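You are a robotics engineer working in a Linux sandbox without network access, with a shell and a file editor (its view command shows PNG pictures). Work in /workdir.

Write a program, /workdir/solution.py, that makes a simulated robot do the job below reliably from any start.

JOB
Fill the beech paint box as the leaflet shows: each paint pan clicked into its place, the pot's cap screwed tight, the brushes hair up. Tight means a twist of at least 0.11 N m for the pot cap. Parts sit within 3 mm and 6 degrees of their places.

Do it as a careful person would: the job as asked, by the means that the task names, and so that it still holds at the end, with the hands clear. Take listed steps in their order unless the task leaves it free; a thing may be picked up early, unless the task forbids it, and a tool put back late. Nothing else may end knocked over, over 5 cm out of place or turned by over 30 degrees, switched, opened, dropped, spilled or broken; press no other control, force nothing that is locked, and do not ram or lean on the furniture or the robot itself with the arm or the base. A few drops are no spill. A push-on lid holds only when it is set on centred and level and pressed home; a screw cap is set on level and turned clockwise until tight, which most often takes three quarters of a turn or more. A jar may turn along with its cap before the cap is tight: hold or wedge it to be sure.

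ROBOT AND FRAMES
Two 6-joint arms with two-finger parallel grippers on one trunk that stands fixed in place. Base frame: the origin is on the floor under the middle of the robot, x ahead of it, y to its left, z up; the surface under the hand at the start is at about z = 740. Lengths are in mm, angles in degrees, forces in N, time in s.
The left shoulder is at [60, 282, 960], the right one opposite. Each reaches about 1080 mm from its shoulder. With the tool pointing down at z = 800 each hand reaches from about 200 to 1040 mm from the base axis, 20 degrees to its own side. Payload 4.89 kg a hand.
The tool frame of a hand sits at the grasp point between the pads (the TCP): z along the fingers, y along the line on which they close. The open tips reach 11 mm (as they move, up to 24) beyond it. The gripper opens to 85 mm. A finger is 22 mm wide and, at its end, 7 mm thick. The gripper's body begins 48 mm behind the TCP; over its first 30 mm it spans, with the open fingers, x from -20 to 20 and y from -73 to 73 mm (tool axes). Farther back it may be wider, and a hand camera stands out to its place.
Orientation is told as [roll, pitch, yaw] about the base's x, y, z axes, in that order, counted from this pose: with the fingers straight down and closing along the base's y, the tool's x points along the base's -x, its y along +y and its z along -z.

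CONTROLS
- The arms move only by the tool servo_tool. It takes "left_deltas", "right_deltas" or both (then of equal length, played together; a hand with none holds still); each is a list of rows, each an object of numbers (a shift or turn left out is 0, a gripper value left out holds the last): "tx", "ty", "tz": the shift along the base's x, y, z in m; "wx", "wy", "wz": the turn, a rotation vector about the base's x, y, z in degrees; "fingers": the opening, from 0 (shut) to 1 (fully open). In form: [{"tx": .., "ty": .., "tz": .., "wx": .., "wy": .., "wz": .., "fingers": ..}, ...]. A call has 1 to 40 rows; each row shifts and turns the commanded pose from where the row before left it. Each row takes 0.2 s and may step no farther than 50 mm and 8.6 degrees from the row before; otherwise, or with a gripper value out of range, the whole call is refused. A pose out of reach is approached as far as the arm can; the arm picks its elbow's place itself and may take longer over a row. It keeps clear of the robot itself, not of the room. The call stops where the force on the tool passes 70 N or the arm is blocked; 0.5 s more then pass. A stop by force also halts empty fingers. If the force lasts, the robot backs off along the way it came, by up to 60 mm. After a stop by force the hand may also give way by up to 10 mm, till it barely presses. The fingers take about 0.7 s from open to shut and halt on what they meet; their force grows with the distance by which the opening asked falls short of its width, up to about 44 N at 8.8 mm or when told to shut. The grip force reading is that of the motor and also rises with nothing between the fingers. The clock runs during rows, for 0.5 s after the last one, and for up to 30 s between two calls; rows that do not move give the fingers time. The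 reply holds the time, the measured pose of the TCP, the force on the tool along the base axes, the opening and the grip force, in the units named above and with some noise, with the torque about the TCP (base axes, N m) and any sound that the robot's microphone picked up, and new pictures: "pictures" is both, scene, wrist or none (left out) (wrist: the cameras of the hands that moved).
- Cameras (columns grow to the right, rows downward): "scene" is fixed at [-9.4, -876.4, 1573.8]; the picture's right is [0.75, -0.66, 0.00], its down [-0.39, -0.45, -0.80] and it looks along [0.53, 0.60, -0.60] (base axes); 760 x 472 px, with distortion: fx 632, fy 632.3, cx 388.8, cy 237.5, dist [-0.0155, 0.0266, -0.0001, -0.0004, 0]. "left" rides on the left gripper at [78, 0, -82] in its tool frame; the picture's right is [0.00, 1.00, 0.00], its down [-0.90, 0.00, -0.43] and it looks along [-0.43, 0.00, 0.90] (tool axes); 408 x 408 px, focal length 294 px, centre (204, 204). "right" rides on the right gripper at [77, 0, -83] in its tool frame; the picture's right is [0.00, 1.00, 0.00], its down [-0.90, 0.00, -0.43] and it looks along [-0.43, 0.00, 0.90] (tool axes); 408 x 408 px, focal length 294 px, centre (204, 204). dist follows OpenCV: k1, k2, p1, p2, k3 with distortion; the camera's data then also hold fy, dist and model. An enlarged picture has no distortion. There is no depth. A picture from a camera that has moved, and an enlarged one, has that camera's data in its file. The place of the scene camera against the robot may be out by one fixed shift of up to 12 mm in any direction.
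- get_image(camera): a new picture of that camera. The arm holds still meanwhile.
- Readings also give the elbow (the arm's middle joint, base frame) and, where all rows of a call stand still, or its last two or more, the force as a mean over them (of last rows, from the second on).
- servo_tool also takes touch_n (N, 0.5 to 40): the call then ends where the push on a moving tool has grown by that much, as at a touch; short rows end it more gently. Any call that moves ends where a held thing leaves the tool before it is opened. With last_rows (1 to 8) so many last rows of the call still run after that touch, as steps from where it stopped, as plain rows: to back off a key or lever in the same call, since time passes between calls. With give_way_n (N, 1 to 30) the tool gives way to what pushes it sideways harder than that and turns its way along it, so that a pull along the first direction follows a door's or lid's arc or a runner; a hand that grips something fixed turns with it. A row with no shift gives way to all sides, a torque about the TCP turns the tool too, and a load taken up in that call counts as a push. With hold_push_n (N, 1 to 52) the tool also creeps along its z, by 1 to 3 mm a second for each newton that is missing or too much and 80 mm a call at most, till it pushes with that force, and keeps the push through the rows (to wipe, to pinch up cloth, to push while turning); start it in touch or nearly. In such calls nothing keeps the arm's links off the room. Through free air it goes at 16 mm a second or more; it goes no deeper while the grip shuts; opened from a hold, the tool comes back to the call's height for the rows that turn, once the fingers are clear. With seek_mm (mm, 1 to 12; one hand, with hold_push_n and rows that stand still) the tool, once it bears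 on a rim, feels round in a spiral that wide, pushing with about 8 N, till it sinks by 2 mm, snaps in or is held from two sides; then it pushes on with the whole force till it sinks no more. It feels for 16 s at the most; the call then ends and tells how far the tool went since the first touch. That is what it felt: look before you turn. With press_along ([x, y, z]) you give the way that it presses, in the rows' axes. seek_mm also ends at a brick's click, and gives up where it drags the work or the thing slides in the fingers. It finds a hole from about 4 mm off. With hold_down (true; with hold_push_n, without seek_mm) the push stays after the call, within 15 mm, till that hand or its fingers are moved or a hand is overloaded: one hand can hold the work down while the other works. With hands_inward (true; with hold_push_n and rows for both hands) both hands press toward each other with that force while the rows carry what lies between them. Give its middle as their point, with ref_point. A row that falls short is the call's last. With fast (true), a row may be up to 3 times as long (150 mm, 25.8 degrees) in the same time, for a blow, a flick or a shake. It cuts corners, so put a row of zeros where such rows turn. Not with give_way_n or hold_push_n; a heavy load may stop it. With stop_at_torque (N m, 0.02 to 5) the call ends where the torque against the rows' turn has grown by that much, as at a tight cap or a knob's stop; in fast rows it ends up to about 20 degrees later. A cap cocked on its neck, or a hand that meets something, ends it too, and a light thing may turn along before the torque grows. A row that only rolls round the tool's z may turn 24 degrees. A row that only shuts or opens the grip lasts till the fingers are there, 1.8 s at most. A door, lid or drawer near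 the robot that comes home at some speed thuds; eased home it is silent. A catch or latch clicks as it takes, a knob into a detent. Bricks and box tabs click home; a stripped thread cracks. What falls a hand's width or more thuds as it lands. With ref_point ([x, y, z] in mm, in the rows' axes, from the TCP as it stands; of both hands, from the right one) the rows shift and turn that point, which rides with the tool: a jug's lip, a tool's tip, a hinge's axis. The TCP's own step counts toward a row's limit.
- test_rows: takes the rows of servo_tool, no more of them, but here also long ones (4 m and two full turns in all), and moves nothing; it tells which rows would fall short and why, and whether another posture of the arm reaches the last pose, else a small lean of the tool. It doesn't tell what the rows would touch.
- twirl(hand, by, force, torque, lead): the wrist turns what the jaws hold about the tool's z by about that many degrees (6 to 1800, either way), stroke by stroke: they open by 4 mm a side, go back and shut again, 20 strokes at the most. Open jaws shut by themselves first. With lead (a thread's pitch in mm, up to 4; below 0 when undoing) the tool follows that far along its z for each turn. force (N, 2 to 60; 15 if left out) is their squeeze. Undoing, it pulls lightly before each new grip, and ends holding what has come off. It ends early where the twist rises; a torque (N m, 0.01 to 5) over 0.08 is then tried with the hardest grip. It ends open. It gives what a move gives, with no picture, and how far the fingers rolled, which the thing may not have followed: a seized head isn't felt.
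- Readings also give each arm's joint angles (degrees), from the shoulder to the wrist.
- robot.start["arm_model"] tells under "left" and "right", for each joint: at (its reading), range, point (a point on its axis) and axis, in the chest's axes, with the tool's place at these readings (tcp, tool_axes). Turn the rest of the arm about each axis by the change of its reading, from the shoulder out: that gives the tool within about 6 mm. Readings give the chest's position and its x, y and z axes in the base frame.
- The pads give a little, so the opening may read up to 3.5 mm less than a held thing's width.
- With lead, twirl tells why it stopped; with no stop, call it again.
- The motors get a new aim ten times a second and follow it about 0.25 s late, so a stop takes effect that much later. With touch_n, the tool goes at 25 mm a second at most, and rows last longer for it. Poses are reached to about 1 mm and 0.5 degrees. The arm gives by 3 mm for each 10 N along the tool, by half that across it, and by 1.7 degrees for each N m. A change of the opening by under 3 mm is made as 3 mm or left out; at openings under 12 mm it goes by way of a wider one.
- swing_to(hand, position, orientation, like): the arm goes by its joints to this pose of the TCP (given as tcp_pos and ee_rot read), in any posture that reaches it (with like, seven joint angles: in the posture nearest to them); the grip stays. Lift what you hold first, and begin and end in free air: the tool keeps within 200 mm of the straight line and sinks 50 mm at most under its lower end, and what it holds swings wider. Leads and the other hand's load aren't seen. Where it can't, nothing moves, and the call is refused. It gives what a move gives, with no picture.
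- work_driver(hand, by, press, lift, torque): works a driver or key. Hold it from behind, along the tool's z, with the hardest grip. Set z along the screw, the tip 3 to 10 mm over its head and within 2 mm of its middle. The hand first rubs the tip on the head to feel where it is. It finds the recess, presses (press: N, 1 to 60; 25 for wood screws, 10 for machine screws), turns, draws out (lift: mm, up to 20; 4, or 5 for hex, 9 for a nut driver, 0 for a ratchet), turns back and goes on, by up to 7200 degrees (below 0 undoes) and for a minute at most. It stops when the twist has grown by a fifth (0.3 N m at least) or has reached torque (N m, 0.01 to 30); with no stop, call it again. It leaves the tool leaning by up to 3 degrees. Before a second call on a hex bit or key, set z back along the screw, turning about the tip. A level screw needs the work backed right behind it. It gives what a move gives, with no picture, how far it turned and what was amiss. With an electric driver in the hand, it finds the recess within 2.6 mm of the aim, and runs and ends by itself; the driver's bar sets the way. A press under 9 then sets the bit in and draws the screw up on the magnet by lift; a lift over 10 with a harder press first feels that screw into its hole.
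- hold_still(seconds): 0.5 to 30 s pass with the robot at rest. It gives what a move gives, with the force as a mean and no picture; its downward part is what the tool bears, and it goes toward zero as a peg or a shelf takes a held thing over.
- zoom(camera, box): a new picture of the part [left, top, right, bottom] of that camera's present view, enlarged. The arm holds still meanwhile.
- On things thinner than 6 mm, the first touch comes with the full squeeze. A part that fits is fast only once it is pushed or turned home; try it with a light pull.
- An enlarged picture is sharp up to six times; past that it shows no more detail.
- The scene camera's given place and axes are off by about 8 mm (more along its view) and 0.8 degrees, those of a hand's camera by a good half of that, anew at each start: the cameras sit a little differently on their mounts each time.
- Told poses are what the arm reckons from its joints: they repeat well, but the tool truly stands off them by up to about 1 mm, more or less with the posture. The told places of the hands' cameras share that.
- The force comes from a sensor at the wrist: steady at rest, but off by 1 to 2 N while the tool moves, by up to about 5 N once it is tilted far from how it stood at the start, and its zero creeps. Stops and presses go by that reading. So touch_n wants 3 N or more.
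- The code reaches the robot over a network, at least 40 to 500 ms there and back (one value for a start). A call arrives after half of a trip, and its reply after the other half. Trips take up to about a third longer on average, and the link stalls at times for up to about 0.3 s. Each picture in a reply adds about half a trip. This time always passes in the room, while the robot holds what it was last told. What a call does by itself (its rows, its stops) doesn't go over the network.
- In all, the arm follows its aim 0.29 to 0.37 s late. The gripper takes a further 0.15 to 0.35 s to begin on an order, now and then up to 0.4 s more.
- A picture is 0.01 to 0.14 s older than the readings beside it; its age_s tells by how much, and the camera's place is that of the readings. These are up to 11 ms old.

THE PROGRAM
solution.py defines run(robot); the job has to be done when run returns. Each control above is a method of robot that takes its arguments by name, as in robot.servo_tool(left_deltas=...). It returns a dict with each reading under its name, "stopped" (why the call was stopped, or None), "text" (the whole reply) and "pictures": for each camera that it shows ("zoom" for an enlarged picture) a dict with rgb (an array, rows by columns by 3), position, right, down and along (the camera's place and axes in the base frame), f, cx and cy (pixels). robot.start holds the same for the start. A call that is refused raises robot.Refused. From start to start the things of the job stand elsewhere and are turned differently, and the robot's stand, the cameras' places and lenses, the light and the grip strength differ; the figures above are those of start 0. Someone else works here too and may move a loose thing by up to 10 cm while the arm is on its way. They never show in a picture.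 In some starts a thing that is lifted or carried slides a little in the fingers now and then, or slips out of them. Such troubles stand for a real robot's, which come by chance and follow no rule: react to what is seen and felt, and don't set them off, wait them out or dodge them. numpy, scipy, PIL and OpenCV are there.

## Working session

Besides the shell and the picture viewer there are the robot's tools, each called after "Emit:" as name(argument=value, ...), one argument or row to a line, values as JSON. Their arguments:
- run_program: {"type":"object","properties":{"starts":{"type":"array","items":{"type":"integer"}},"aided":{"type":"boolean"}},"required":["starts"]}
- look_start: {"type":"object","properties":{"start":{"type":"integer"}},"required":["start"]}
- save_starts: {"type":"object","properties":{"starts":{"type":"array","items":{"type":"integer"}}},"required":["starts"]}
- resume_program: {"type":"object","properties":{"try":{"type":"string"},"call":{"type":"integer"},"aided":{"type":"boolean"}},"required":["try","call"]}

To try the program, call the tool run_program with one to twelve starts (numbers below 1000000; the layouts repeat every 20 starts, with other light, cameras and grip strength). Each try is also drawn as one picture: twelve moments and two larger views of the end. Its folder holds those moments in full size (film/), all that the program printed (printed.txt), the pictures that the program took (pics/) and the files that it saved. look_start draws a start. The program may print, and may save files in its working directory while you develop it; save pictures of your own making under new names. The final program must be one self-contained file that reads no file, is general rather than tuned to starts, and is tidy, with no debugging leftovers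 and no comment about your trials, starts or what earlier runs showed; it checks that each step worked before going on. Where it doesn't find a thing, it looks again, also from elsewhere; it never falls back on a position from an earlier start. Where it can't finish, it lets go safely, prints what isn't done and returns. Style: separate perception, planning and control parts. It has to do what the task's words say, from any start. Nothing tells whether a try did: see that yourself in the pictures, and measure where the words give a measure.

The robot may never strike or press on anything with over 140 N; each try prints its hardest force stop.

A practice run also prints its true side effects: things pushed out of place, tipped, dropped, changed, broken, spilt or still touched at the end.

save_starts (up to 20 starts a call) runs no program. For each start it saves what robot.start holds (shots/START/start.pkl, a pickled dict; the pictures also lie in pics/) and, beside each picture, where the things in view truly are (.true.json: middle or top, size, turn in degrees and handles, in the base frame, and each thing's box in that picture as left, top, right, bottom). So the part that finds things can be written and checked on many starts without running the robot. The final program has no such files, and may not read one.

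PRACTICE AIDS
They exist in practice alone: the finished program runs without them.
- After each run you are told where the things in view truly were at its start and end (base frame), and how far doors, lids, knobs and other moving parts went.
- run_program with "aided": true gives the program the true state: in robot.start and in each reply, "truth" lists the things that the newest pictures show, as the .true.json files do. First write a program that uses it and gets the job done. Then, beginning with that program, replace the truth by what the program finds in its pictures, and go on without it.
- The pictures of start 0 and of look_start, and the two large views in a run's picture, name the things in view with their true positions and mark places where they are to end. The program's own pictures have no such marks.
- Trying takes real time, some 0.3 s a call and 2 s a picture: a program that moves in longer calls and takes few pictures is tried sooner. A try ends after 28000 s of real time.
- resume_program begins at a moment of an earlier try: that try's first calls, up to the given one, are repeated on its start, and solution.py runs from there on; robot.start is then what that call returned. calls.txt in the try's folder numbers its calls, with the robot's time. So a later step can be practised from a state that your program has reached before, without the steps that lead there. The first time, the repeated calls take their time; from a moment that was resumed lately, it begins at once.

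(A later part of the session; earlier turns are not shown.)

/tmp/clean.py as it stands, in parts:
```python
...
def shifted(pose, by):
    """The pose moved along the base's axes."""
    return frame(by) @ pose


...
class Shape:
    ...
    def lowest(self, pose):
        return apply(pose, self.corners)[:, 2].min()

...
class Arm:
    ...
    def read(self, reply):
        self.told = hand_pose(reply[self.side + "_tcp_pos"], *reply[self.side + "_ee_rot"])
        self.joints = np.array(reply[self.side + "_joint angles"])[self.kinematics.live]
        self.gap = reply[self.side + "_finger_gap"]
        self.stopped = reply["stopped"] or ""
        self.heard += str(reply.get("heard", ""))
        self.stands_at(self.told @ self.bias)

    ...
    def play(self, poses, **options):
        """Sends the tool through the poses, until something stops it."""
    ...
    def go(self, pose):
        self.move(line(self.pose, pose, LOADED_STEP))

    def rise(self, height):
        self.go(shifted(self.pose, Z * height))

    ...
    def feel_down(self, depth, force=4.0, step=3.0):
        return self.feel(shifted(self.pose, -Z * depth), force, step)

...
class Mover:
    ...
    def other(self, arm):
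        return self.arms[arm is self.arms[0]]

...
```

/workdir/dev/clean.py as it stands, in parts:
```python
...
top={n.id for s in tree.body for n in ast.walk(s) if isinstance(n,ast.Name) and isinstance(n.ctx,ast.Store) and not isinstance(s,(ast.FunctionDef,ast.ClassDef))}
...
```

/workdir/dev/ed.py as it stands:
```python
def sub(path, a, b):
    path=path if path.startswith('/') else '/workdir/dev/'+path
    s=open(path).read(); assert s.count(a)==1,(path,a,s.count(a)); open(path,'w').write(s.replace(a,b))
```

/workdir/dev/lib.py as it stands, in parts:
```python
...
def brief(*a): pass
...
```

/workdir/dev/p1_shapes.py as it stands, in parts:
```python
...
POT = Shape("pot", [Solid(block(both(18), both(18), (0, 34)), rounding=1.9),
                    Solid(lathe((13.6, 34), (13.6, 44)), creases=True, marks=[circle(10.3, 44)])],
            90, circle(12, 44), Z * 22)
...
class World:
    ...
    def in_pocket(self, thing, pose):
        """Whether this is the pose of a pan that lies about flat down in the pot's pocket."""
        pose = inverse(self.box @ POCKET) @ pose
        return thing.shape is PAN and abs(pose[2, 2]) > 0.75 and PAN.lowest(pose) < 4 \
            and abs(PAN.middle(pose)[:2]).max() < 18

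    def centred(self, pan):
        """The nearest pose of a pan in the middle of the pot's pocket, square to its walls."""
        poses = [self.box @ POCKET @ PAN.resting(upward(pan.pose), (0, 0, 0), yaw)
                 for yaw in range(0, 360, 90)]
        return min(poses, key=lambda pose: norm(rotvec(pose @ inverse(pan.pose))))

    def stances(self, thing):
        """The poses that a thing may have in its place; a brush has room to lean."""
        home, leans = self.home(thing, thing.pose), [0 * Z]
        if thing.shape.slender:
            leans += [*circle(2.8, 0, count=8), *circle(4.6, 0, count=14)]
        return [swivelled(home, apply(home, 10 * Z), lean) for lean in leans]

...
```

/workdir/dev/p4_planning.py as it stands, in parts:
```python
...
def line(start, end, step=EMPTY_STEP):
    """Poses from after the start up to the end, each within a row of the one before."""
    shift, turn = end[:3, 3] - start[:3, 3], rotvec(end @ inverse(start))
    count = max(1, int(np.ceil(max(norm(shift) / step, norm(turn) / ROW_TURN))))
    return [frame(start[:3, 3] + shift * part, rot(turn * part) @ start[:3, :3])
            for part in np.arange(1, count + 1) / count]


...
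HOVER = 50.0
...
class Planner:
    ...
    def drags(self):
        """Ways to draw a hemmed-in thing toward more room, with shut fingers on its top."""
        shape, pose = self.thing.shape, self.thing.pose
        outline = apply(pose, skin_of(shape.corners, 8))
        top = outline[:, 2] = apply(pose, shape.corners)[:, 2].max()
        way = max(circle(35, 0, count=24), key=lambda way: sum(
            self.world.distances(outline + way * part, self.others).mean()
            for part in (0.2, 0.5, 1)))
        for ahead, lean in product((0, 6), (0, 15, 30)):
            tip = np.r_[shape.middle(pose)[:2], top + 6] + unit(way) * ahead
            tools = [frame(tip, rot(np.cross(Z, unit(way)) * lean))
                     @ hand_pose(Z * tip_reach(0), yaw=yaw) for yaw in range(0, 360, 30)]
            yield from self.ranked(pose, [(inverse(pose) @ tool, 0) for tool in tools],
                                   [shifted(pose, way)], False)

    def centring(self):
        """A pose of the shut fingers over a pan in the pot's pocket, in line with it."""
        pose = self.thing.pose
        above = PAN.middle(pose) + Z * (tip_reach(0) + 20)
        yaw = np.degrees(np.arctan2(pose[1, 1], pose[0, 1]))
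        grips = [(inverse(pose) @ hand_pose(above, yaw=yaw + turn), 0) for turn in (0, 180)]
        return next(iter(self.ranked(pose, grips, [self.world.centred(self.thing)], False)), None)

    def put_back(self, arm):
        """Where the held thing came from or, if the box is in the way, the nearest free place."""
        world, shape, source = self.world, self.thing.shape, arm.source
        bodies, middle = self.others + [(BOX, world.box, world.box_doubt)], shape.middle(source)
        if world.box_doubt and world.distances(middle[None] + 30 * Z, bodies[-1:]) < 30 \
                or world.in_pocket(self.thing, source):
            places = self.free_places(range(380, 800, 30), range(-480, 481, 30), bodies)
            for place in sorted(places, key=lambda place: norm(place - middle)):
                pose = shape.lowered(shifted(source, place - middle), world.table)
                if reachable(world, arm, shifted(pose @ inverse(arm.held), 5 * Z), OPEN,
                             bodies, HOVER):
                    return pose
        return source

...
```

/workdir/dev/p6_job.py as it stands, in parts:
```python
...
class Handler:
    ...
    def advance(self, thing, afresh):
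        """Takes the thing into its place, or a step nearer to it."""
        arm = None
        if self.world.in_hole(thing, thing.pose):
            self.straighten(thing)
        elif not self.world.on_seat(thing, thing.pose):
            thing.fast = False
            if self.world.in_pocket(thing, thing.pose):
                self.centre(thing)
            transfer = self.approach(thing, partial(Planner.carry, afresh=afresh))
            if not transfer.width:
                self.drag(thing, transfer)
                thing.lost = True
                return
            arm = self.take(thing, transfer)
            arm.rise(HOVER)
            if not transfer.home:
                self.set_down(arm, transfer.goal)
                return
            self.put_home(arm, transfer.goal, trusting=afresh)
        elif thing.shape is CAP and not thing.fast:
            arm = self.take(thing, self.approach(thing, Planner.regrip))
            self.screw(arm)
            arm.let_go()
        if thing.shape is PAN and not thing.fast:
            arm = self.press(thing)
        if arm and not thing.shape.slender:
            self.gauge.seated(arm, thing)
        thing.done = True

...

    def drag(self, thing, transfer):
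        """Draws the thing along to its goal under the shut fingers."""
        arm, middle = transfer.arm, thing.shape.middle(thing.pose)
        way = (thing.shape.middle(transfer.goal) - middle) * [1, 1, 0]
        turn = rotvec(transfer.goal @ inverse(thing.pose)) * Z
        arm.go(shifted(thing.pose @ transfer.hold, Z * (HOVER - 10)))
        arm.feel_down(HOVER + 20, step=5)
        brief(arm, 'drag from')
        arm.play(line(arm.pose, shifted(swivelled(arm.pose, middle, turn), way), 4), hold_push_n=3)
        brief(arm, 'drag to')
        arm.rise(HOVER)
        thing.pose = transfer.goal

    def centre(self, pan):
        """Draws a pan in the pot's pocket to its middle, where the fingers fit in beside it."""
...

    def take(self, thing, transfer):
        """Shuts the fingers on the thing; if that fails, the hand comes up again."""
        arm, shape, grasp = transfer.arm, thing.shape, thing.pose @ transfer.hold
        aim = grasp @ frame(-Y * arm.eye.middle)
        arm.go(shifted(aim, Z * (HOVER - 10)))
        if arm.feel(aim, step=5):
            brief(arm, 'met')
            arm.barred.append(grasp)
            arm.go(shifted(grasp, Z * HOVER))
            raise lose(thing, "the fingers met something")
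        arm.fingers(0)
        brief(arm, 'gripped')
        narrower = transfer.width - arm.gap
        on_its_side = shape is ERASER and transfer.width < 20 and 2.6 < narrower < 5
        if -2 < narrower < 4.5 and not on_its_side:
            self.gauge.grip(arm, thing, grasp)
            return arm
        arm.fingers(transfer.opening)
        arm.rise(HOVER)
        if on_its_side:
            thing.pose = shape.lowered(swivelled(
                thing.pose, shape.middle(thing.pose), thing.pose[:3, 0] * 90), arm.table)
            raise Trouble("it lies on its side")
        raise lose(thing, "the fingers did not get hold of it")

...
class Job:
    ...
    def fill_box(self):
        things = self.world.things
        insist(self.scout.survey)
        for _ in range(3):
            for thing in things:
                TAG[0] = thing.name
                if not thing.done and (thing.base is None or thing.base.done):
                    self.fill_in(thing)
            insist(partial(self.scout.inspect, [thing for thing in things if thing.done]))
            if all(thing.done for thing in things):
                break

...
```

```bash
cd /workdir; cat dev/p1_shapes.py; diff dev_bak_027/p6_job.py dev/p6_job.py
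```

```text
def both(half):
    return -half, half


def patch(x, y, z):
    return block(np.linspace(*x, 7), np.linspace(*y, 7), [z])


def brush_shape(kind, tip):
    handle = Solid(lathe((2.8, 0), (4.2, 3), (4.35, 50), (3.9, 87.5), count=24))
    ferrule = Solid(lathe((3.7, 87.5), (3.35, 110), count=16))
    hair = Solid(lathe((3.35, 110), (4.05, 115.3), *tip, count=12))
    face = lathe(*[(1.0, z) for z in range(10, 85, 4)], count=3)
    return Shape(kind, [handle, ferrule, hair], 0, face, Z * 52)


def easel(front, half_width):
    foot = block((front, 520), both(half_width), [0])
    return Solid(np.vstack([foot, block((front + 135, 520), both(half_width), [265])]), step=20)


BOARD_TOP = 20.0
BOX = Shape("paint box", [
    Solid(block(both(125), both(76.5), (0, BOARD_TOP)), creases=True, step=3, marks=[
        rectangle((-25.94, 17.74), (48.75, 68.32), BOARD_TOP),
        rectangle((64.23, 101.76), (15.81, 53.24), BOARD_TOP),
        circle(24.88, BOARD_TOP, (83.02, -35.57))]),
    Solid(block((-114.0, 25.25), (-7.83, 28.89), (BOARD_TOP, 24))),
    Solid(block((-114.0, 25.25), (-62.87, -26.23), (BOARD_TOP, 24))),
    Solid(block((-120.93, -42.32), (46.71, 72.34), (BOARD_TOP, 46)), creases=True, marks=[
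        circle(5.24, 46, (x, 59.64), 24) for x in (-103.16, -60.16)])])
POCKET = frame((83.0, 34.52, 8))    # the middle of the floor of the pot's pocket
HOLLOW_BOX = Shape("paint box with the pot's pocket, taken a little wide", BOX.solids[1:] + [
    Solid(block(x, y, (0, top))) for x, y, top in (
        (both(125), both(76.5), POCKET[2, 3]),
        ((-125, 62.7), both(76.5), BOARD_TOP), ((103.3, 125), both(76.5), BOARD_TOP),
        (both(125), (-76.5, 14.3), BOARD_TOP), (both(125), (54.7, 76.5), BOARD_TOP))])
PAN = Shape("pan", [Solid(block(both(9.4), both(14.95), (0.1, 9.9)), creases=True, step=1.2,
                          marks=[rectangle(both(7.95), both(13.5), 10)])],
            180, patch(both(5), both(10), 10))
ERASER = Shape("eraser", [Solid(block(both(21), both(9), (0, 16)), rounding=2)],
               180, patch(both(17), both(6), 16), spare=4.0)
DISH = Shape("dish", [Solid(lathe((24, 0), (24, 17), count=60), creases=True, marks=[
    circle(21, 17, count=60)])], 0, circle(22.5, 17))
POT = Shape("pot", [Solid(block(both(18), both(18), (0, 34)), rounding=1.9),
                    Solid(lathe((13.6, 34), (13.6, 44)), creases=True, marks=[circle(10.3, 44)])],
            90, circle(12, 44), Z * 22)
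CAP = Shape("cap", [Solid(lathe((17.1, 0), (17.1, 12.8), (16.1, 14)), creases=True, marks=[
    circle(16.7, 13.5), circle(14.1, 0)])], 0, patch(both(9), both(9), 14))
RED_BRUSH = brush_shape("red brush", [(2.6, 124.2), (0.4, 131)])
GREEN_BRUSH = brush_shape("green brush", [(3.7, 128.2)])
LEAFLET = Shape("leaflet", [easel(0, 212), easel(225, 330)])
BRUSH_REST = Shape("brush rest", [Solid(block((x - 5.5, x + 5.5), both(16), (0, 20)))
                                  for x in (25, 80)])
BRUSH_HEIGHT = 16.0
RESTING_UPS = {PAN: (Z, -Z, X, Y), ERASER: (Z, X), DISH: (Z, -Z, X), POT: (Z, -Z, X),
               CAP: (Z, -Z, X), RED_BRUSH: (X,), GREEN_BRUSH: (X,)}
SHELF = Shape("shelf, from the table's left edge", [Solid(block((0, 1100), (140, 500), (0, 2000)))])
TRUNK = Shape("trunk", [Solid(lathe((130, 0), (130, 1500), count=12))])
OPEN = 85.0


def tip_reach(gap):
    """How far the finger tips reach beyond the TCP."""
    return np.interp(gap, [0, 8, 17, 30, 38.4, 47.2, 59.2, OPEN],
                     [23.9, 24.2, 24.1, 23.6, 22.6, 21.5, 19.2, 10.8])


@lru_cache(None)
def hand_shape(gap):
    """What a hand's camera sees of it, in the tool frame; the finger tips come first."""
    inner, tip = gap / 2, tip_reach(gap)
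    finger = [(11, (inner, inner + 7.5), (tip - 37.5, tip)),
              (7, (inner, inner + 13.5), (tip - 40, tip - 6.5)),
              (14, (inner, inner + 32), (tip - 58, tip - 40)),
              (18, (min(inner, 10), max(inner + 33, 65)), (-92, tip - 50))]
    blocks = [block(both(x), side * np.array(y), z) for x, y, z in finger for side in (1, -1)]
    palm = block(both(20), both(42), (-95, -47))
    return Shape("hand", [Solid(corners) for corners in blocks + [palm]])


WRIST = [block((-54, -30), both(16), (-123, -79)), block((45, 101), both(16), (-123, -79))]


PAN_SHELL = (-0.05, 0.0, 0.1)


@dataclass(eq=False)
class Thing:
    name: str
    shape: Shape
    tint: tuple             # greenness, warmth and brightness against the table
    home: np.ndarray        # its pose in the frame of the box, or of its base
    depth: float            # how far above its home it meets the rim of its seat
    proud: float = 0.0      # how far above its home it stands until it is clicked or screwed in
    base: "Thing" = None    # the thing that it goes on
    pose: np.ndarray = None
    lost: bool = True       # its pose, if any, is only where it was last
    fast: bool = False      # clicked in or screwed tight
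    done: bool = False

    @property
    def entered(self):
        """Under this height above its home it is inside its seat."""
        return (self.proud + self.depth) / 2 + 1


def things_in_order():
    """The leaflet's parts in the order of its steps."""
    paints = {"yellow": (0.47, 1.42, -0.22), "orange": (-0.04, 1.34, -0.38),
              "red": (-0.64, 1.09, -0.62), "pink": (-0.52, 0.33, -0.02),
              "purple": (-0.60, -0.32, -0.47), "blue": (-0.31, -0.99, -0.55),
              "teal": (0.35, -0.97, -0.38), "green": (0.53, 0.0, -0.64),
              "beige": (0.05, 0.63, -0.07), "brown": (-0.16, 0.61, -0.71),
              "grey": (-0.07, -0.11, -0.20), "black": (-0.07, -0.03, -0.95)}
    slots = [(-44.38 + 22.8 * (k - 2.5), y, 21) for y in (10.53, -44.55) for k in range(6)]
    pans = [Thing(name + " pan", PAN, tint, frame(slot), 3, 1.7)
            for (name, tint), slot in zip(paints.items(), slots)]
    pot = Thing("pot", POT, (-0.04, -0.11, 0.24), POCKET, 12)
    return pans + [
        Thing("eraser", ERASER, (-0.29, 0.38, -0.03), frame((-4.1, 58.53, 15)), 5),
        Thing("dish", DISH, (-0.05, 0.01, 0.21), frame((83.02, -35.57, 15)), 5),
        pot,
        Thing("cap", CAP, (-0.04, -0.68, -0.21), frame(35 * Z), 9, 5, pot),
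        Thing("red brush", RED_BRUSH, (-0.55, 0.9, -0.65), frame((-103.16, 59.64, 24)), 22),
        Thing("green brush", GREEN_BRUSH, (0.35, -0.35, -0.7), frame((-60.16, 59.64, 24)), 22)]


@dataclass
class World:
    """What is known to stand on the table."""
    things: list
    table: float = 740.0
    sides: tuple = (-500.0, 500.0)  # the y of the table's right and left edge
    box: np.ndarray = None
    box_doubt: float = 0.0      # how far the box may have been moved since it was seen
    leaflet: np.ndarray = None
    brush_rests: dict = field(default_factory=dict)

    def move_box(self, pose):
        for thing in self.things:
            if thing.done:
                thing.pose = pose @ inverse(self.box) @ thing.pose
        self.box, self.box_doubt = pose, 0.0

    def record(self, thing, pose):
        """Notes where a thing lies; a brush that lies high and level has its rest under it."""
        thing.pose, thing.lost = pose, False
        if thing.shape.slender and abs(pose[2, 2]) < 0.06 \
                and abs(pose[2, 3] - self.table - BRUSH_HEIGHT) < 4:
            self.brush_rests[thing.name] = level(
                (*pose[:2, 3], self.table), np.degrees(np.arctan2(pose[1, 2], pose[0, 2])))

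    def on_table(self, point, margin=0.0):
        return self.sides[0] + margin < point[1] < self.sides[1] - margin

    def home(self, thing, like=None):
        """The thing's place, turned about its z as like the given pose as may be."""
        home = (thing.base.pose if thing.base else self.box) @ thing.home
        if like is None:
            return home
        yaw, period = yaw_of(inverse(home) @ like), thing.shape.period
        return home @ turned(Z * (period * round(yaw / period) if period else yaw))

    def off_home(self, thing, pose):
        """How far aside from its place the thing's middle is, how far above, how far turned."""
        miss = inverse(self.home(thing, pose)) @ pose
        shift = thing.shape.middle(miss) - thing.shape.centre
        return norm(shift[:2]), shift[2], norm(rotvec(miss))

    def on_seat(self, thing, pose):
        """Whether this pose is the thing's place, but for the last press or turn."""
        aside, above, turn = self.off_home(thing, pose)
        return aside < 2.4 and turn < 6 and above < (thing.entered if thing.proud else 3)

    def at_home(self, thing, pose):
        """Whether this pose is the thing's place, all the way down."""
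        stands_proud = thing.proud and self.off_home(thing, pose)[1] > 1.2
        return self.on_seat(thing, pose) and not stands_proud

    def near_home(self, thing):
        return self.off_home(thing, thing.pose)[0] < 30

    def in_hole(self, thing, pose):
        """Whether this is the pose of a brush with its foot in its hole, upright or not."""
        foot = inverse(self.home(thing)) @ pose
        return thing.shape.slender and norm(foot[:3, 3]) < 4 and tilt_of(foot) < 10

    def in_pocket(self, thing, pose):
        """Whether this is the pose of a pan that lies about flat down in the pot's pocket."""
        pose = inverse(self.box @ POCKET) @ pose
        return thing.shape is PAN and abs(pose[2, 2]) > 0.75 and PAN.lowest(pose) < 4 \
            and abs(PAN.middle(pose)[:2]).max() < 18

    def centred(self, pan):
        """The nearest pose of a pan in the middle of the pot's pocket, square to its walls."""
        poses = [self.box @ POCKET @ PAN.resting(upward(pan.pose), (0, 0, 0), yaw)
                 for yaw in range(0, 360, 90)]
        return min(poses, key=lambda pose: norm(rotvec(pose @ inverse(pan.pose))))

    def stances(self, thing):
        """The poses that a thing may have in its place; a brush has room to lean."""
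        home, leans = self.home(thing, thing.pose), [0 * Z]
        if thing.shape.slender:
            leans += [*circle(2.8, 0, count=8), *circle(4.6, 0, count=14)]
        return [swivelled(home, apply(home, 10 * Z), lean) for lean in leans]

    def parts(self, *without):
        return [(thing.shape, thing.pose, 1.0) for thing in self.things
                if thing.pose is not None and thing not in without]

    def fixtures(self):
        """The box, the leaflet and the brush rest, which runs on between the two brushes."""
        rests = list(self.brush_rests.values())
        rests += [shifted(a, (b - a)[:3, 3] / 2) for a, b in combinations(rests, 2)
                  if apart(a, b) < 60]
        bodies = [(HOLLOW_BOX, self.box, 0.0), (LEAFLET, self.leaflet, 8.0)]
        return [body for body in bodies if body[1] is not None] \
            + [(BRUSH_REST, pose, 0.5) for pose in rests]

    def lost_things(self):
        return [thing for thing in self.things if thing.lost]

    def known_bodies(self):
        """What explains a patch in a picture."""
        bodies = self.parts(*self.lost_things()) + self.fixtures()
        return [(shape, pose, 5.0) for shape, pose, _ in bodies]

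    def obstacles(self, *without):
        room = [(TRUNK, frame(), 0.0), (SHELF, frame(Y * self.sides[1]), 0.0)]
        return self.parts(*without) + self.fixtures() + room

    def screens(self, thing):
        """What may hide the thing from a camera."""
        return self.parts(thing, *self.lost_things()) + [(HOLLOW_BOX, self.box, -0.5)]

    def distances(self, points, bodies, limit=30.0):
        """How far each point lies from the table and the bodies, up to the limit."""
        least = np.minimum(points[:, 2] - self.table, limit)
        for shape, pose, margin in bodies:
            near = norm(points - shape.middle(pose)) < shape.radius + margin + least
            if near.any():
                local = apply(inverse(pose), points[near])
                for solid in shape.solids:
                    least[near] = np.minimum(least[near], solid.distance(local) - margin)
        return least

    def room(self, points, margins, bodies):
        """By how much, up to 30, the points keep more than their margins from everything."""
        return (self.distances(points, bodies, margins + 30) - margins).min()
119a120,121
>             if self.world.in_pocket(thing, thing.pose):
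>                 self.centre(thing)
122a125
>                 thing.lost = True
155,157c158,163
<         """Draws the thing along under the shut fingers; afterwards it has to be looked for."""
<         arm, way = transfer.arm, (transfer.goal - thing.pose)[:3, 3]
<         arm.feel_down(HOVER + 30, step=5)
---
>         """Draws the thing along to its goal under the shut fingers."""
>         arm, middle = transfer.arm, thing.shape.middle(thing.pose)
>         way = (thing.shape.middle(transfer.goal) - middle) * [1, 1, 0]
>         turn = rotvec(transfer.goal @ inverse(thing.pose)) * Z
>         arm.go(shifted(thing.pose @ transfer.hold, Z * (HOVER - 10)))
>         arm.feel_down(HOVER + 20, step=5)
159c165
<         arm.play(line(arm.pose, shifted(arm.pose, way), 4), hold_push_n=3)
---
>         arm.play(line(arm.pose, shifted(swivelled(arm.pose, middle, turn), way), 4), hold_push_n=3)
162c168,180
<         thing.pose, thing.lost = transfer.goal, True
---
>         thing.pose = transfer.goal
> 
>     def centre(self, pan):
>         """Draws a pan in the pot's pocket to its middle, where the fingers fit in beside it."""
>         for _ in range(4):
>             transfer = self.approach(pan, Planner.centring)
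>             self.gauge.box(transfer.arm, [transfer.arm.look()])
>             goal = self.world.centred(pan)
>             miss = inverse(goal) @ pan.pose
>             log('off centre', P6(miss))
>             if abs(miss[0, 3]) < 0.6 and abs(miss[1, 3]) < 2 and norm(rotvec(miss)) < 2:
>                 return
>             self.drag(pan, replace(transfer, goal=goal))
167,168c185,187
<         arm.go(shifted(grasp, Z * (HOVER - 10)))
<         if arm.feel(grasp, step=5):
---
>         aim = grasp @ frame(-Y * arm.eye.middle)
>         arm.go(shifted(aim, Z * (HOVER - 10)))
>         if arm.feel(aim, step=5):
```

```bash
cd /workdir; cat > dev/e.py <<'EOF'
from ed import sub
sub('p6_job.py','''            if self.world.in_pocket(thing, thing.pose):
                self.centre(thing)
''','')
sub('p6_job.py','''                self.drag(thing, transfer)
                thing.lost = True
''','''                self.drag(thing, transfer)
''')
s=open('/workdir/dev/p6_job.py').read()
a=s.index('    def drag(self, thing, transfer):'); b=s.index('    def take(self, thing, transfer):')
s=s[:a]+'''    def drag(self, thing, transfer):
        """Draws the thing along under the shut fingers; afterwards it has to be looked for."""
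        arm, way = transfer.arm, (transfer.goal - thing.pose)[:3, 3] * [1, 1, 0]
        arm.go(shifted(thing.pose @ transfer.hold, Z * (HOVER - 10)))
        arm.feel_down(HOVER + 20, step=5)
        brief(arm, 'drag from')
        arm.play(line(arm.pose, shifted(arm.pose, way), 4), hold_push_n=3)
        brief(arm, 'drag to')
        arm.rise(HOVER)
        thing.pose, thing.lost = transfer.goal, True

'''+s[b:]
open('/workdir/dev/p6_job.py','w').write(s)
sub('p6_job.py','''                if not thing.done and (thing.base is None or thing.base.done):
''','''                if not thing.done and self.world.ready_for(thing):
''')
s=open('/workdir/dev/p4_planning.py').read()
a=s.index('    def centring(self):'); b=s.index('    def put_back(self, arm):')
s=s[:a]+s[b:]
open('/workdir/dev/p4_planning.py','w').write(s)
sub('p4_planning.py','''        """Ways to draw a hemmed-in thing toward more room, with shut fingers on its top."""
        shape, pose = self.thing.shape, self.thing.pose
''','''        """Ways to draw a thing hemmed in on the table toward more room, shut fingers on its top."""
        shape, pose = self.thing.shape, self.thing.pose
        if shape.lowest(pose) > self.world.table + 3:
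            return
''')
s=open('/workdir/dev/p1_shapes.py').read()
a=s.index('    def centred(self, pan):'); b=s.index('    def stances(self, thing):')
s=s[:a]+'''    def ready_for(self, thing):
        """Whether the thing's place is there to take it."""
        if thing.shape is POT:
            return not any(self.in_pocket(other, other.pose) for other in self.things
                           if other.pose is not None)
        return thing.base is None or thing.base.done

'''+s[b:]
open('/workdir/dev/p1_shapes.py','w').write(s)
EOF
(cd dev && python3 e.py); cat dev/p3_scene.py; python3 dev/clean.py /tmp/sol_new.py
```

```text
# ---- Colours -----------------------------------------------------------------------------

def tints(picture):
    """Greenness, warmth and brightness; shadows change only the last."""
    red, green, blue = np.moveaxis(np.log(picture.blurred(1.2) + 6), -1, 0)
    return np.stack([green - (red + blue) / 2, red - blue, (red + green + blue) / 3], -1)


def tint_near(tint, guess, within):
    """The middle of the lit tints that lie this near to the guess; the guess, if they are few."""
    near = (abs(tint[..., :2] - guess[:2]) < within).all(-1) & (tint[..., 2] > np.log(55))
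    return np.median(tint[near], axis=0) if near.mean() > 0.08 else guess


def table_tint(pictures):
    """The tint that prevails in one camera's views of the whole table."""
    tint = np.vstack([tints(picture)[~picture.covered([picture.hand])] for picture in pictures])
    guess = np.zeros(3)
    for within in (0.5, (0.03, 0.25), (0.02, 0.2), (0.02, 0.2)):
        guess = tint_near(tint, guess, within)
    return guess


@lru_cache(16)
def against_table(picture):
    tint = tints(picture)
    return np.float32(tint - tint_near(tint, picture.eye.table_tint, (0.02, 0.2)))


def bare_table(tint):
    return (abs(tint[..., 0]) < 0.03) & (abs(tint[..., 1]) < 0.2) & (tint[..., 2] > -1.2)


def bare_wood(tint):
    return (abs(tint[..., 0]) < 0.07) & (tint[..., 1] > 0.38) & (tint[..., 1] < 1.3)


def has_hue(seen, tint):
    seen, tint = seen[..., :2], np.array(tint[:2])
    return (unit(seen) @ unit(tint) > 0.94) & (norm(seen) > 0.45 * norm(tint))


def tints_at(picture, points):
    return sample(against_table(picture), picture.project(points)[None])[0]


def colour_of(picture, shape, pose):
    """The tint of the shape's face, against the table right around it."""
    around = np.vstack([circle(shape.radius + extra, 0) for extra in (8, 14)])
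    ring = tints_at(picture, around + shape.middle(pose))
    ring = ring[bare_table(ring)]
    table = np.median(ring, axis=0) if len(ring) > 8 else np.zeros(3)
    return np.median(tints_at(picture, apply(pose, shape.face)), axis=0) - table


def colour_gap(seen, tint, shading=0.22):
    """How unlike two tints are; strong colours vary more from camera to camera."""
    strength = norm(tint[:2])
    return norm((seen - np.array(tint)) / [0.04 + 0.09 * strength, 0.09 + 0.1 * strength, shading])


def likeness(seen, tint):
    """From 0 to 1, how well what is seen could be this tint, in light or shade."""
    return np.float32(1 / (1 + (colour_gap(seen, tint, 0.35) / 3) ** 4))


def coloured_points(picture, shape, pose):
    """Points that show the thing's colour, and whether that is the white of a pan's shell."""
    shell = shape is PAN and angle_between(pose[:3, 2], picture.pose[:3, 3] - pose[:3, 3]) > 70
    return apply(pose, shape.face - 5 * Z * shell), shell


def has_its_colour(pictures, world, thing, pose):
    """Whether the thing's colour shows at this pose; in its place, only a pan's has to."""
    if thing.shape is not PAN and alike(pose, world.home(thing, pose), 8, 8):
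        return True
    shares = []
    for picture in pictures:
        points, shell = coloured_points(picture, thing.shape, pose)
        shown = picture.contains(picture.project(points)) \
            & ~hidden(picture.pose[:3, 3], points, world.screens(thing))
        if shown.any():
            seen = tints_at(picture, points[shown])
            shares.append(likeness(seen, PAN_SHELL if shell else thing.tint).mean())
    return bool(shares) and np.median(shares) > 0.4


# ---- Finding the things as they were laid out --------------------------------------------

def votes_at(pictures, test, grid):
    """For each point of the grid, how the pictures' tints pass the test: from -1 to 1."""
    votes, seen = 0, 1e-3
    for picture in pictures:
        pixels, clear = picture.project(grid), ~picture.covered([picture.hand])
        valid = picture.contains(pixels) * sample(np.float32(clear), pixels)
        votes = votes + valid * (2 * sample(np.float32(test(against_table(picture))), pixels) - 1)
        seen = seen + valid
    return np.float32(votes / seen)


def find_sides(pictures, table):
    """How far the table is seen to reach to the right and to the left."""
    sides = []
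    for ys in np.outer((-1, 1), np.arange(300, 800, 4.0)):
        grid = block(np.arange(380, 780, 8), ys, [table]).reshape(-1, len(ys), 3)
        bare = votes_at(pictures, bare_table, grid).mean(0) - 0.1
        sides.append(ys[np.cumsum(bare).argmax()])
    return tuple(sides)


def match_from_above(pictures, probes, yaws, table, cell=4.0):
    """The score and the level pose at which most probes hit.

    A probe is a test on a picture's tints, points of one height that should pass it,
    and its weight.
    """
    xs, ys = np.arange(200, 1150, cell), np.arange(-750, 750, cell)
    maps, pad = [], int(300 / cell)
    for test, points, _ in probes:
        grid = np.stack(np.broadcast_arrays(xs[:, None], ys, table + points[0, 2]), -1)
        maps.append(np.pad(votes_at(pictures, test, grid), pad))
    best = (-np.inf, None)
    for yaw in yaws:
        score = np.zeros((len(xs), len(ys)), np.float32)
        for votes, (_, points, weight) in zip(maps, probes):
            offsets = (points @ rot(Z * yaw).T / cell).round().astype(int) + pad
            score += sum(votes[i:i + len(xs), j:j + len(ys)] for i, j, _ in offsets) \
                * np.float32(weight / len(points))
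        score = cv2.GaussianBlur(score, (0, 0), 1)
        if score.max() > best[0]:
            i, j = np.unravel_index(score.argmax(), score.shape)
            best = score.max(), level([xs[i], ys[j], table], yaw)
    return best


def find_box(pictures, table):
    along, across = np.linspace(-120, 120, 13), np.linspace(-71, 71, 7)
    rim = np.vstack([block(along, both(71), [BOARD_TOP]), block(both(120), across, [BOARD_TOP]),
                     block((45, 115), across, [BOARD_TOP])])
    around = np.vstack([block(along, both(90), [10]), block(both(138), across, [10])])
    trays = block(np.linspace(-108, 19, 7), (-57, -32, -2, 23), [24])
    probes = [(bare_wood, rim, 0.5), (bare_table, around, 0.25),
              (lambda tint: ~bare_wood(tint) & ~bare_table(tint), trays, 0.25)]
    score, pose = match_from_above(pictures, probes, np.arange(0, 360, 5), table)
    log('find_box', round(score, 2), P6(pose))
    return pose if score > 0.4 else None


def box_from_afar(picture, world):
    """The box's pose in a picture; until the camera is calibrated, its distance is in doubt."""
    steps = int(0.4 * picture.eye.doubt)
    poses = [shifted(world.box @ turned(Z * yaw), picture.pose[:3, 2] * 8 * step)
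             for yaw in range(-6, 7, 2) for step in range(-steps, steps + 1)]
    pose = search(picture, BOX, poses, 30, 2.5)[1]
    return fit([picture], BOX, pose, (5, 4, 3, 2), (15, 15, 8, 1, 1, 4), world.parts()).pose


def find_leaflet(pictures, table):
    width = np.linspace(-195, 195, 14)
    probes = [(bare_table, block((-6, -14), width, [0]), 0.25),
              (bare_table, block([4], width, [6]), -0.25)]
    for rise in (20, 60, 100):
        probes.append((bare_table, block([rise * 0.51], (-204, -190, 190, 204), [rise]), -0.08))
        probes.append((bare_table, block([rise * 0.51], (-230, -216, 216, 230), [rise]), 0.08))
    score, pose = match_from_above(pictures, probes, np.arange(-40, 41, 1.5), table)
    log('find_leaflet', round(score, 2), P6(pose))
    return pose if score > 0.5 else None


def strange_spots(picture, table, bodies):
    """The middles and sizes of the patches on the table that the bodies don't explain."""
    plain = bare_table(against_table(picture))
    known = picture.covered(bodies)
    hand = picture.covered([picture.hand])
    strange = np.uint8(~plain & ~known & ~hand)
    strange = cv2.morphologyEx(strange, cv2.MORPH_OPEN, np.ones((3, 3)))
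    strange = cv2.morphologyEx(strange, cv2.MORPH_CLOSE, np.ones((3, 3)))
    cut_off = cv2.dilate(np.uint8(hand), np.ones((5, 5)), borderValue=1) > 0
    count, labels = cv2.connectedComponents(strange)
    for label in range(1, count):
        spot = labels == label
        points = picture.ground(np.argwhere(spot)[:, ::-1], table + 10)
        middle, radius = cv2.minEnclosingCircle(np.float32(points[:, :2]))
        if 9 < radius < 100 and not (spot & cut_off).any():
            yield np.array([*middle, table + 10]), 2 * radius


@dataclass
class Sighting:
    shape: Shape
    pose: np.ndarray
    quality: float
    tint: np.ndarray

    @property
    def body(self):
        """What it explains in a picture; a brush has its rest around it."""
        return self.shape, self.pose, 22.0 if self.shape.slender else 5.0


def sighting(picture, shape, poses, reach, spread, bodies=(), cell=0.7):
    """Looks for the shape at the height of these poses, give or take the reach."""
    score, pose = search(picture, shape, poses, reach, cell, bodies)
    middle, height = shape.middle(pose), shape.middle(poses[0])[2]
    pose = shifted(pose, picture.ground(picture.project(middle), height) - middle)
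    result = fit([picture], shape, pose, cell * np.array([2, 1.4, 1]), spread, bodies)
    return Sighting(shape, result.pose, (score + result.support) / 2,
                    colour_of(picture, shape, result.pose))


def recognise(picture, spot, shapes, table):
    """What may stand upright at the spot; the shape that fits best comes first."""
    found = []
    for shape in shapes:
        place = picture.ground(picture.project(spot), table + shape.centre[2])
        poses = [level((*place[:2], table), yaw) for yaw in range(0, shape.period or 1, 6)]
        found.append(sighting(picture, shape, poses, 13, (8, 8, 1, 0.3, 0.3, 8)))
    return sorted(found, key=lambda each: -each.quality)


def long_patches(picture, tint, height, bodies):
    """The middles and yaws of the patches of this tint that are shaped like a brush's handle."""
    painted = has_hue(against_table(picture), tint) & ~picture.covered([picture.hand, *bodies])
    count, labels = cv2.connectedComponents(
        cv2.morphologyEx(np.uint8(painted), cv2.MORPH_CLOSE, np.ones((3, 3))))
    for label in range(1, count):
        points = picture.ground(np.argwhere(labels == label)[:, ::-1], height)
        if len(points) > 40:
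            _, spread, axes = np.linalg.svd(points - points.mean(0), full_matrices=False)
            if 55 < np.ptp(points @ axes[0]) < 125 and spread[0] > 4 * spread[1]:
                yield points.mean(0), np.degrees(np.arctan2(axes[0, 1], axes[0, 0]))


def recognise_brush(picture, brush, middle, yaw):
    """The brush along this line; its coloured handle tells which way it points."""
    found = []
    for way in (0, 180):
        poses = [level(middle, yaw + way + turn) @ turned(Y * 90) @ frame(-44 * Z)
                 for turn in range(-8, 9, 2)]
        seen = sighting(picture, brush.shape, poses, 16, (8, 8, 1, 1, 1, 5))
        along = np.arange(2, 126, 2)
        painted = has_hue(tints_at(picture, apply(seen.pose, np.outer(along, Z))), brush.tint)
        found.append((seen.quality + (painted == (along < 88)).mean(), seen))
    return max(found, key=first)[1]


def assign(sightings, things):
    """Pairs things with the sightings that have their shape and colour."""
    costs = np.full((len(things), len(sightings)), 4.0)
    for (i, thing), (j, seen) in product(enumerate(things), enumerate(sightings)):
        if seen.shape is thing.shape:
            costs[i, j] = min(colour_gap(seen.tint, thing.tint), 4)
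    return [(things[i], sightings[j])
            for i, j in zip(*linear_sum_assignment(costs)) if costs[i, j] < 4]


# ---- Finding a thing that may lie anyhow, in pictures from several sides -----------------

def judge(pictures, world, thing, pose, radii, turn=8.0, par=0.5):
    """Fits the pose, and weighs the edges that speak for it against those that don't.

    In the weighing each picture may stand a little off, as the arm does.
    """
    shape, screens = thing.shape, world.screens(thing)
    pose = fit(pictures, shape, pose, radii, (4, 4, 4, turn, turn, turn), screens).pose
    views = [fit([picture], shape, pose, radii[-2:], (0.3, 0.3, 0.3, 0.1, 0.1, 0.1), screens)
             for picture in pictures]
    evidence = sum(view.length * (view.support - par) for view in views)
    if evidence > 0 and par == 0.5: log('  judge', thing.name, round(evidence), 'support', np.array([v.support for v in views]), 'length', round(sum(v.length for v in views)), thing.shape.middle(pose), 'up', pose[2, :3])
    return evidence * has_its_colour(pictures, world, thing, pose), pose


class Locator:
    """Tries a thing in all the poses in which it may have come to rest."""

    def __init__(self, pictures, world, thing, middle, cell):
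        self.pictures, self.world, self.thing, self.cell = pictures, world, thing, cell
        self.clues = [Clues(picture, middle, cell, 48, [
            likeness(against_table(picture), tint) for tint in (thing.tint, PAN_SHELL)])
            for picture in pictures]

    def placer(self, middle, reach, rise):
        """A function from a rotation to the score and pose of its best place near the middle."""
        world, shape = self.world, self.thing.shape
        across = np.arange(-reach, reach, self.cell)
        places = middle + np.stack(np.meshgrid(
            across, across, np.arange(-rise, rise, 1.5 * self.cell)), -1).reshape(-1, 3)
        clear = world.distances(places, world.parts(self.thing))
        places, clear = places[clear > 2], clear[clear > 2]
        clear = np.minimum(clear, world.distances(places, world.fixtures()))
        places, clear = places[clear > -1], clear[clear > -1]
        shifts = [clues.shifts(middle, places) for clues in self.clues]

        def place(rotation):
            pose = frame(middle, rotation) @ frame(-shape.centre)
            under = middle[2] - shape.lowest(pose)
            scores = np.zeros(len(places), np.float32)
            for clues, shift in zip(self.clues, shifts):
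                points, shell = coloured_points(clues.picture, shape, pose)
                scores += (clues.edge_scores(shape, pose)
                           + 0.4 * clues.layer_scores(int(shell), points))[shift]
            scores *= (places[:, 2] - under > world.table - 2) & (clear < under + 14)
            if not scores.any():
                return 0.0, pose
            return scores.max(), shifted(pose, places[scores.argmax()] - middle)

        return place

    def guesses(self, middle, reach):
        """The likeliest level poses within the reach."""
        shape, found = self.thing.shape, []
        step = min(8.0, np.degrees(4 / shape.radius))
        offsets = np.arange(-(reach // 50), reach // 50 + 1) * 50
        for tile in block(offsets, offsets, [0]):
            if norm(tile) <= reach + 10:
                place = self.placer(np.r_[(middle + tile)[:2], self.world.table + 28], 25, 26)
                for up in RESTING_UPS[shape]:
                    yaws = np.arange(0, (shape.period or 1) if up[2] else 360, step)
                    found.append(max((place(shape.resting(up, (0, 0, 0), yaw)[:3, :3])
                                      for yaw in yaws), key=first))
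        return [pose for _, pose in sorted(found, key=first)[-8:]]

    def tilted(self, pose):
        """The best pose near this one, however it may be propped up."""
        place = self.placer(self.thing.shape.middle(pose), 9, 12)
        for turns in (block(range(-36, 37, 12), range(-36, 37, 12), [0]),
                      block(*[(-6, 0, 6)] * 3), block(*[(-3, 0, 3)] * 3)):
            _, pose = max((place(rot(turn) @ pose[:3, :3]) for turn in turns), key=first)
        return pose


def locate(pictures, world, thing, middle, reach):
    """The thing's pose, if the pictures show it within the reach of the point; else None."""
    cell = max(0.7, 1.8 / pictures[0].density(middle))
    locator = Locator(pictures, world, thing, middle, cell)
    poses = locator.guesses(middle, reach)
    poses += [locator.tilted(pose) for pose in poses] + world.stances(thing)
    weigh = partial(judge, pictures, world, thing, radii=cell * np.array([2.5, 1.7, 1.2, 0.8]))
    best = max(map(weigh, poses), key=first)
    twins = [] if thing.shape is ERASER else thing.shape.overturned(best[1])
    evidence, pose = max([best, *map(weigh, twins)], key=first)
    log('locate', thing.name, 'evidence', round(evidence), thing.shape.middle(pose), 'up', pose[2, :3])
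    return thing.shape.settled(pose) if evidence > 35 else None


def pose_at_home(pictures, world, thing):
    """The pose at which the pictures show the thing at its place; None if they don't."""
    radii = (3, 2, 1.2, 0.8) if thing.shape.slender else (1.2, 0.9, 0.7)
    evidence, pose = max((judge(pictures, world, thing, pose, radii, 1.5, 0.4)
                          for pose in world.stances(thing)), key=first)
    log('at_home', thing.name, round(evidence), np.array(world.off_home(thing, pose)))
    return pose if evidence > 0 else None
2510 lines
```

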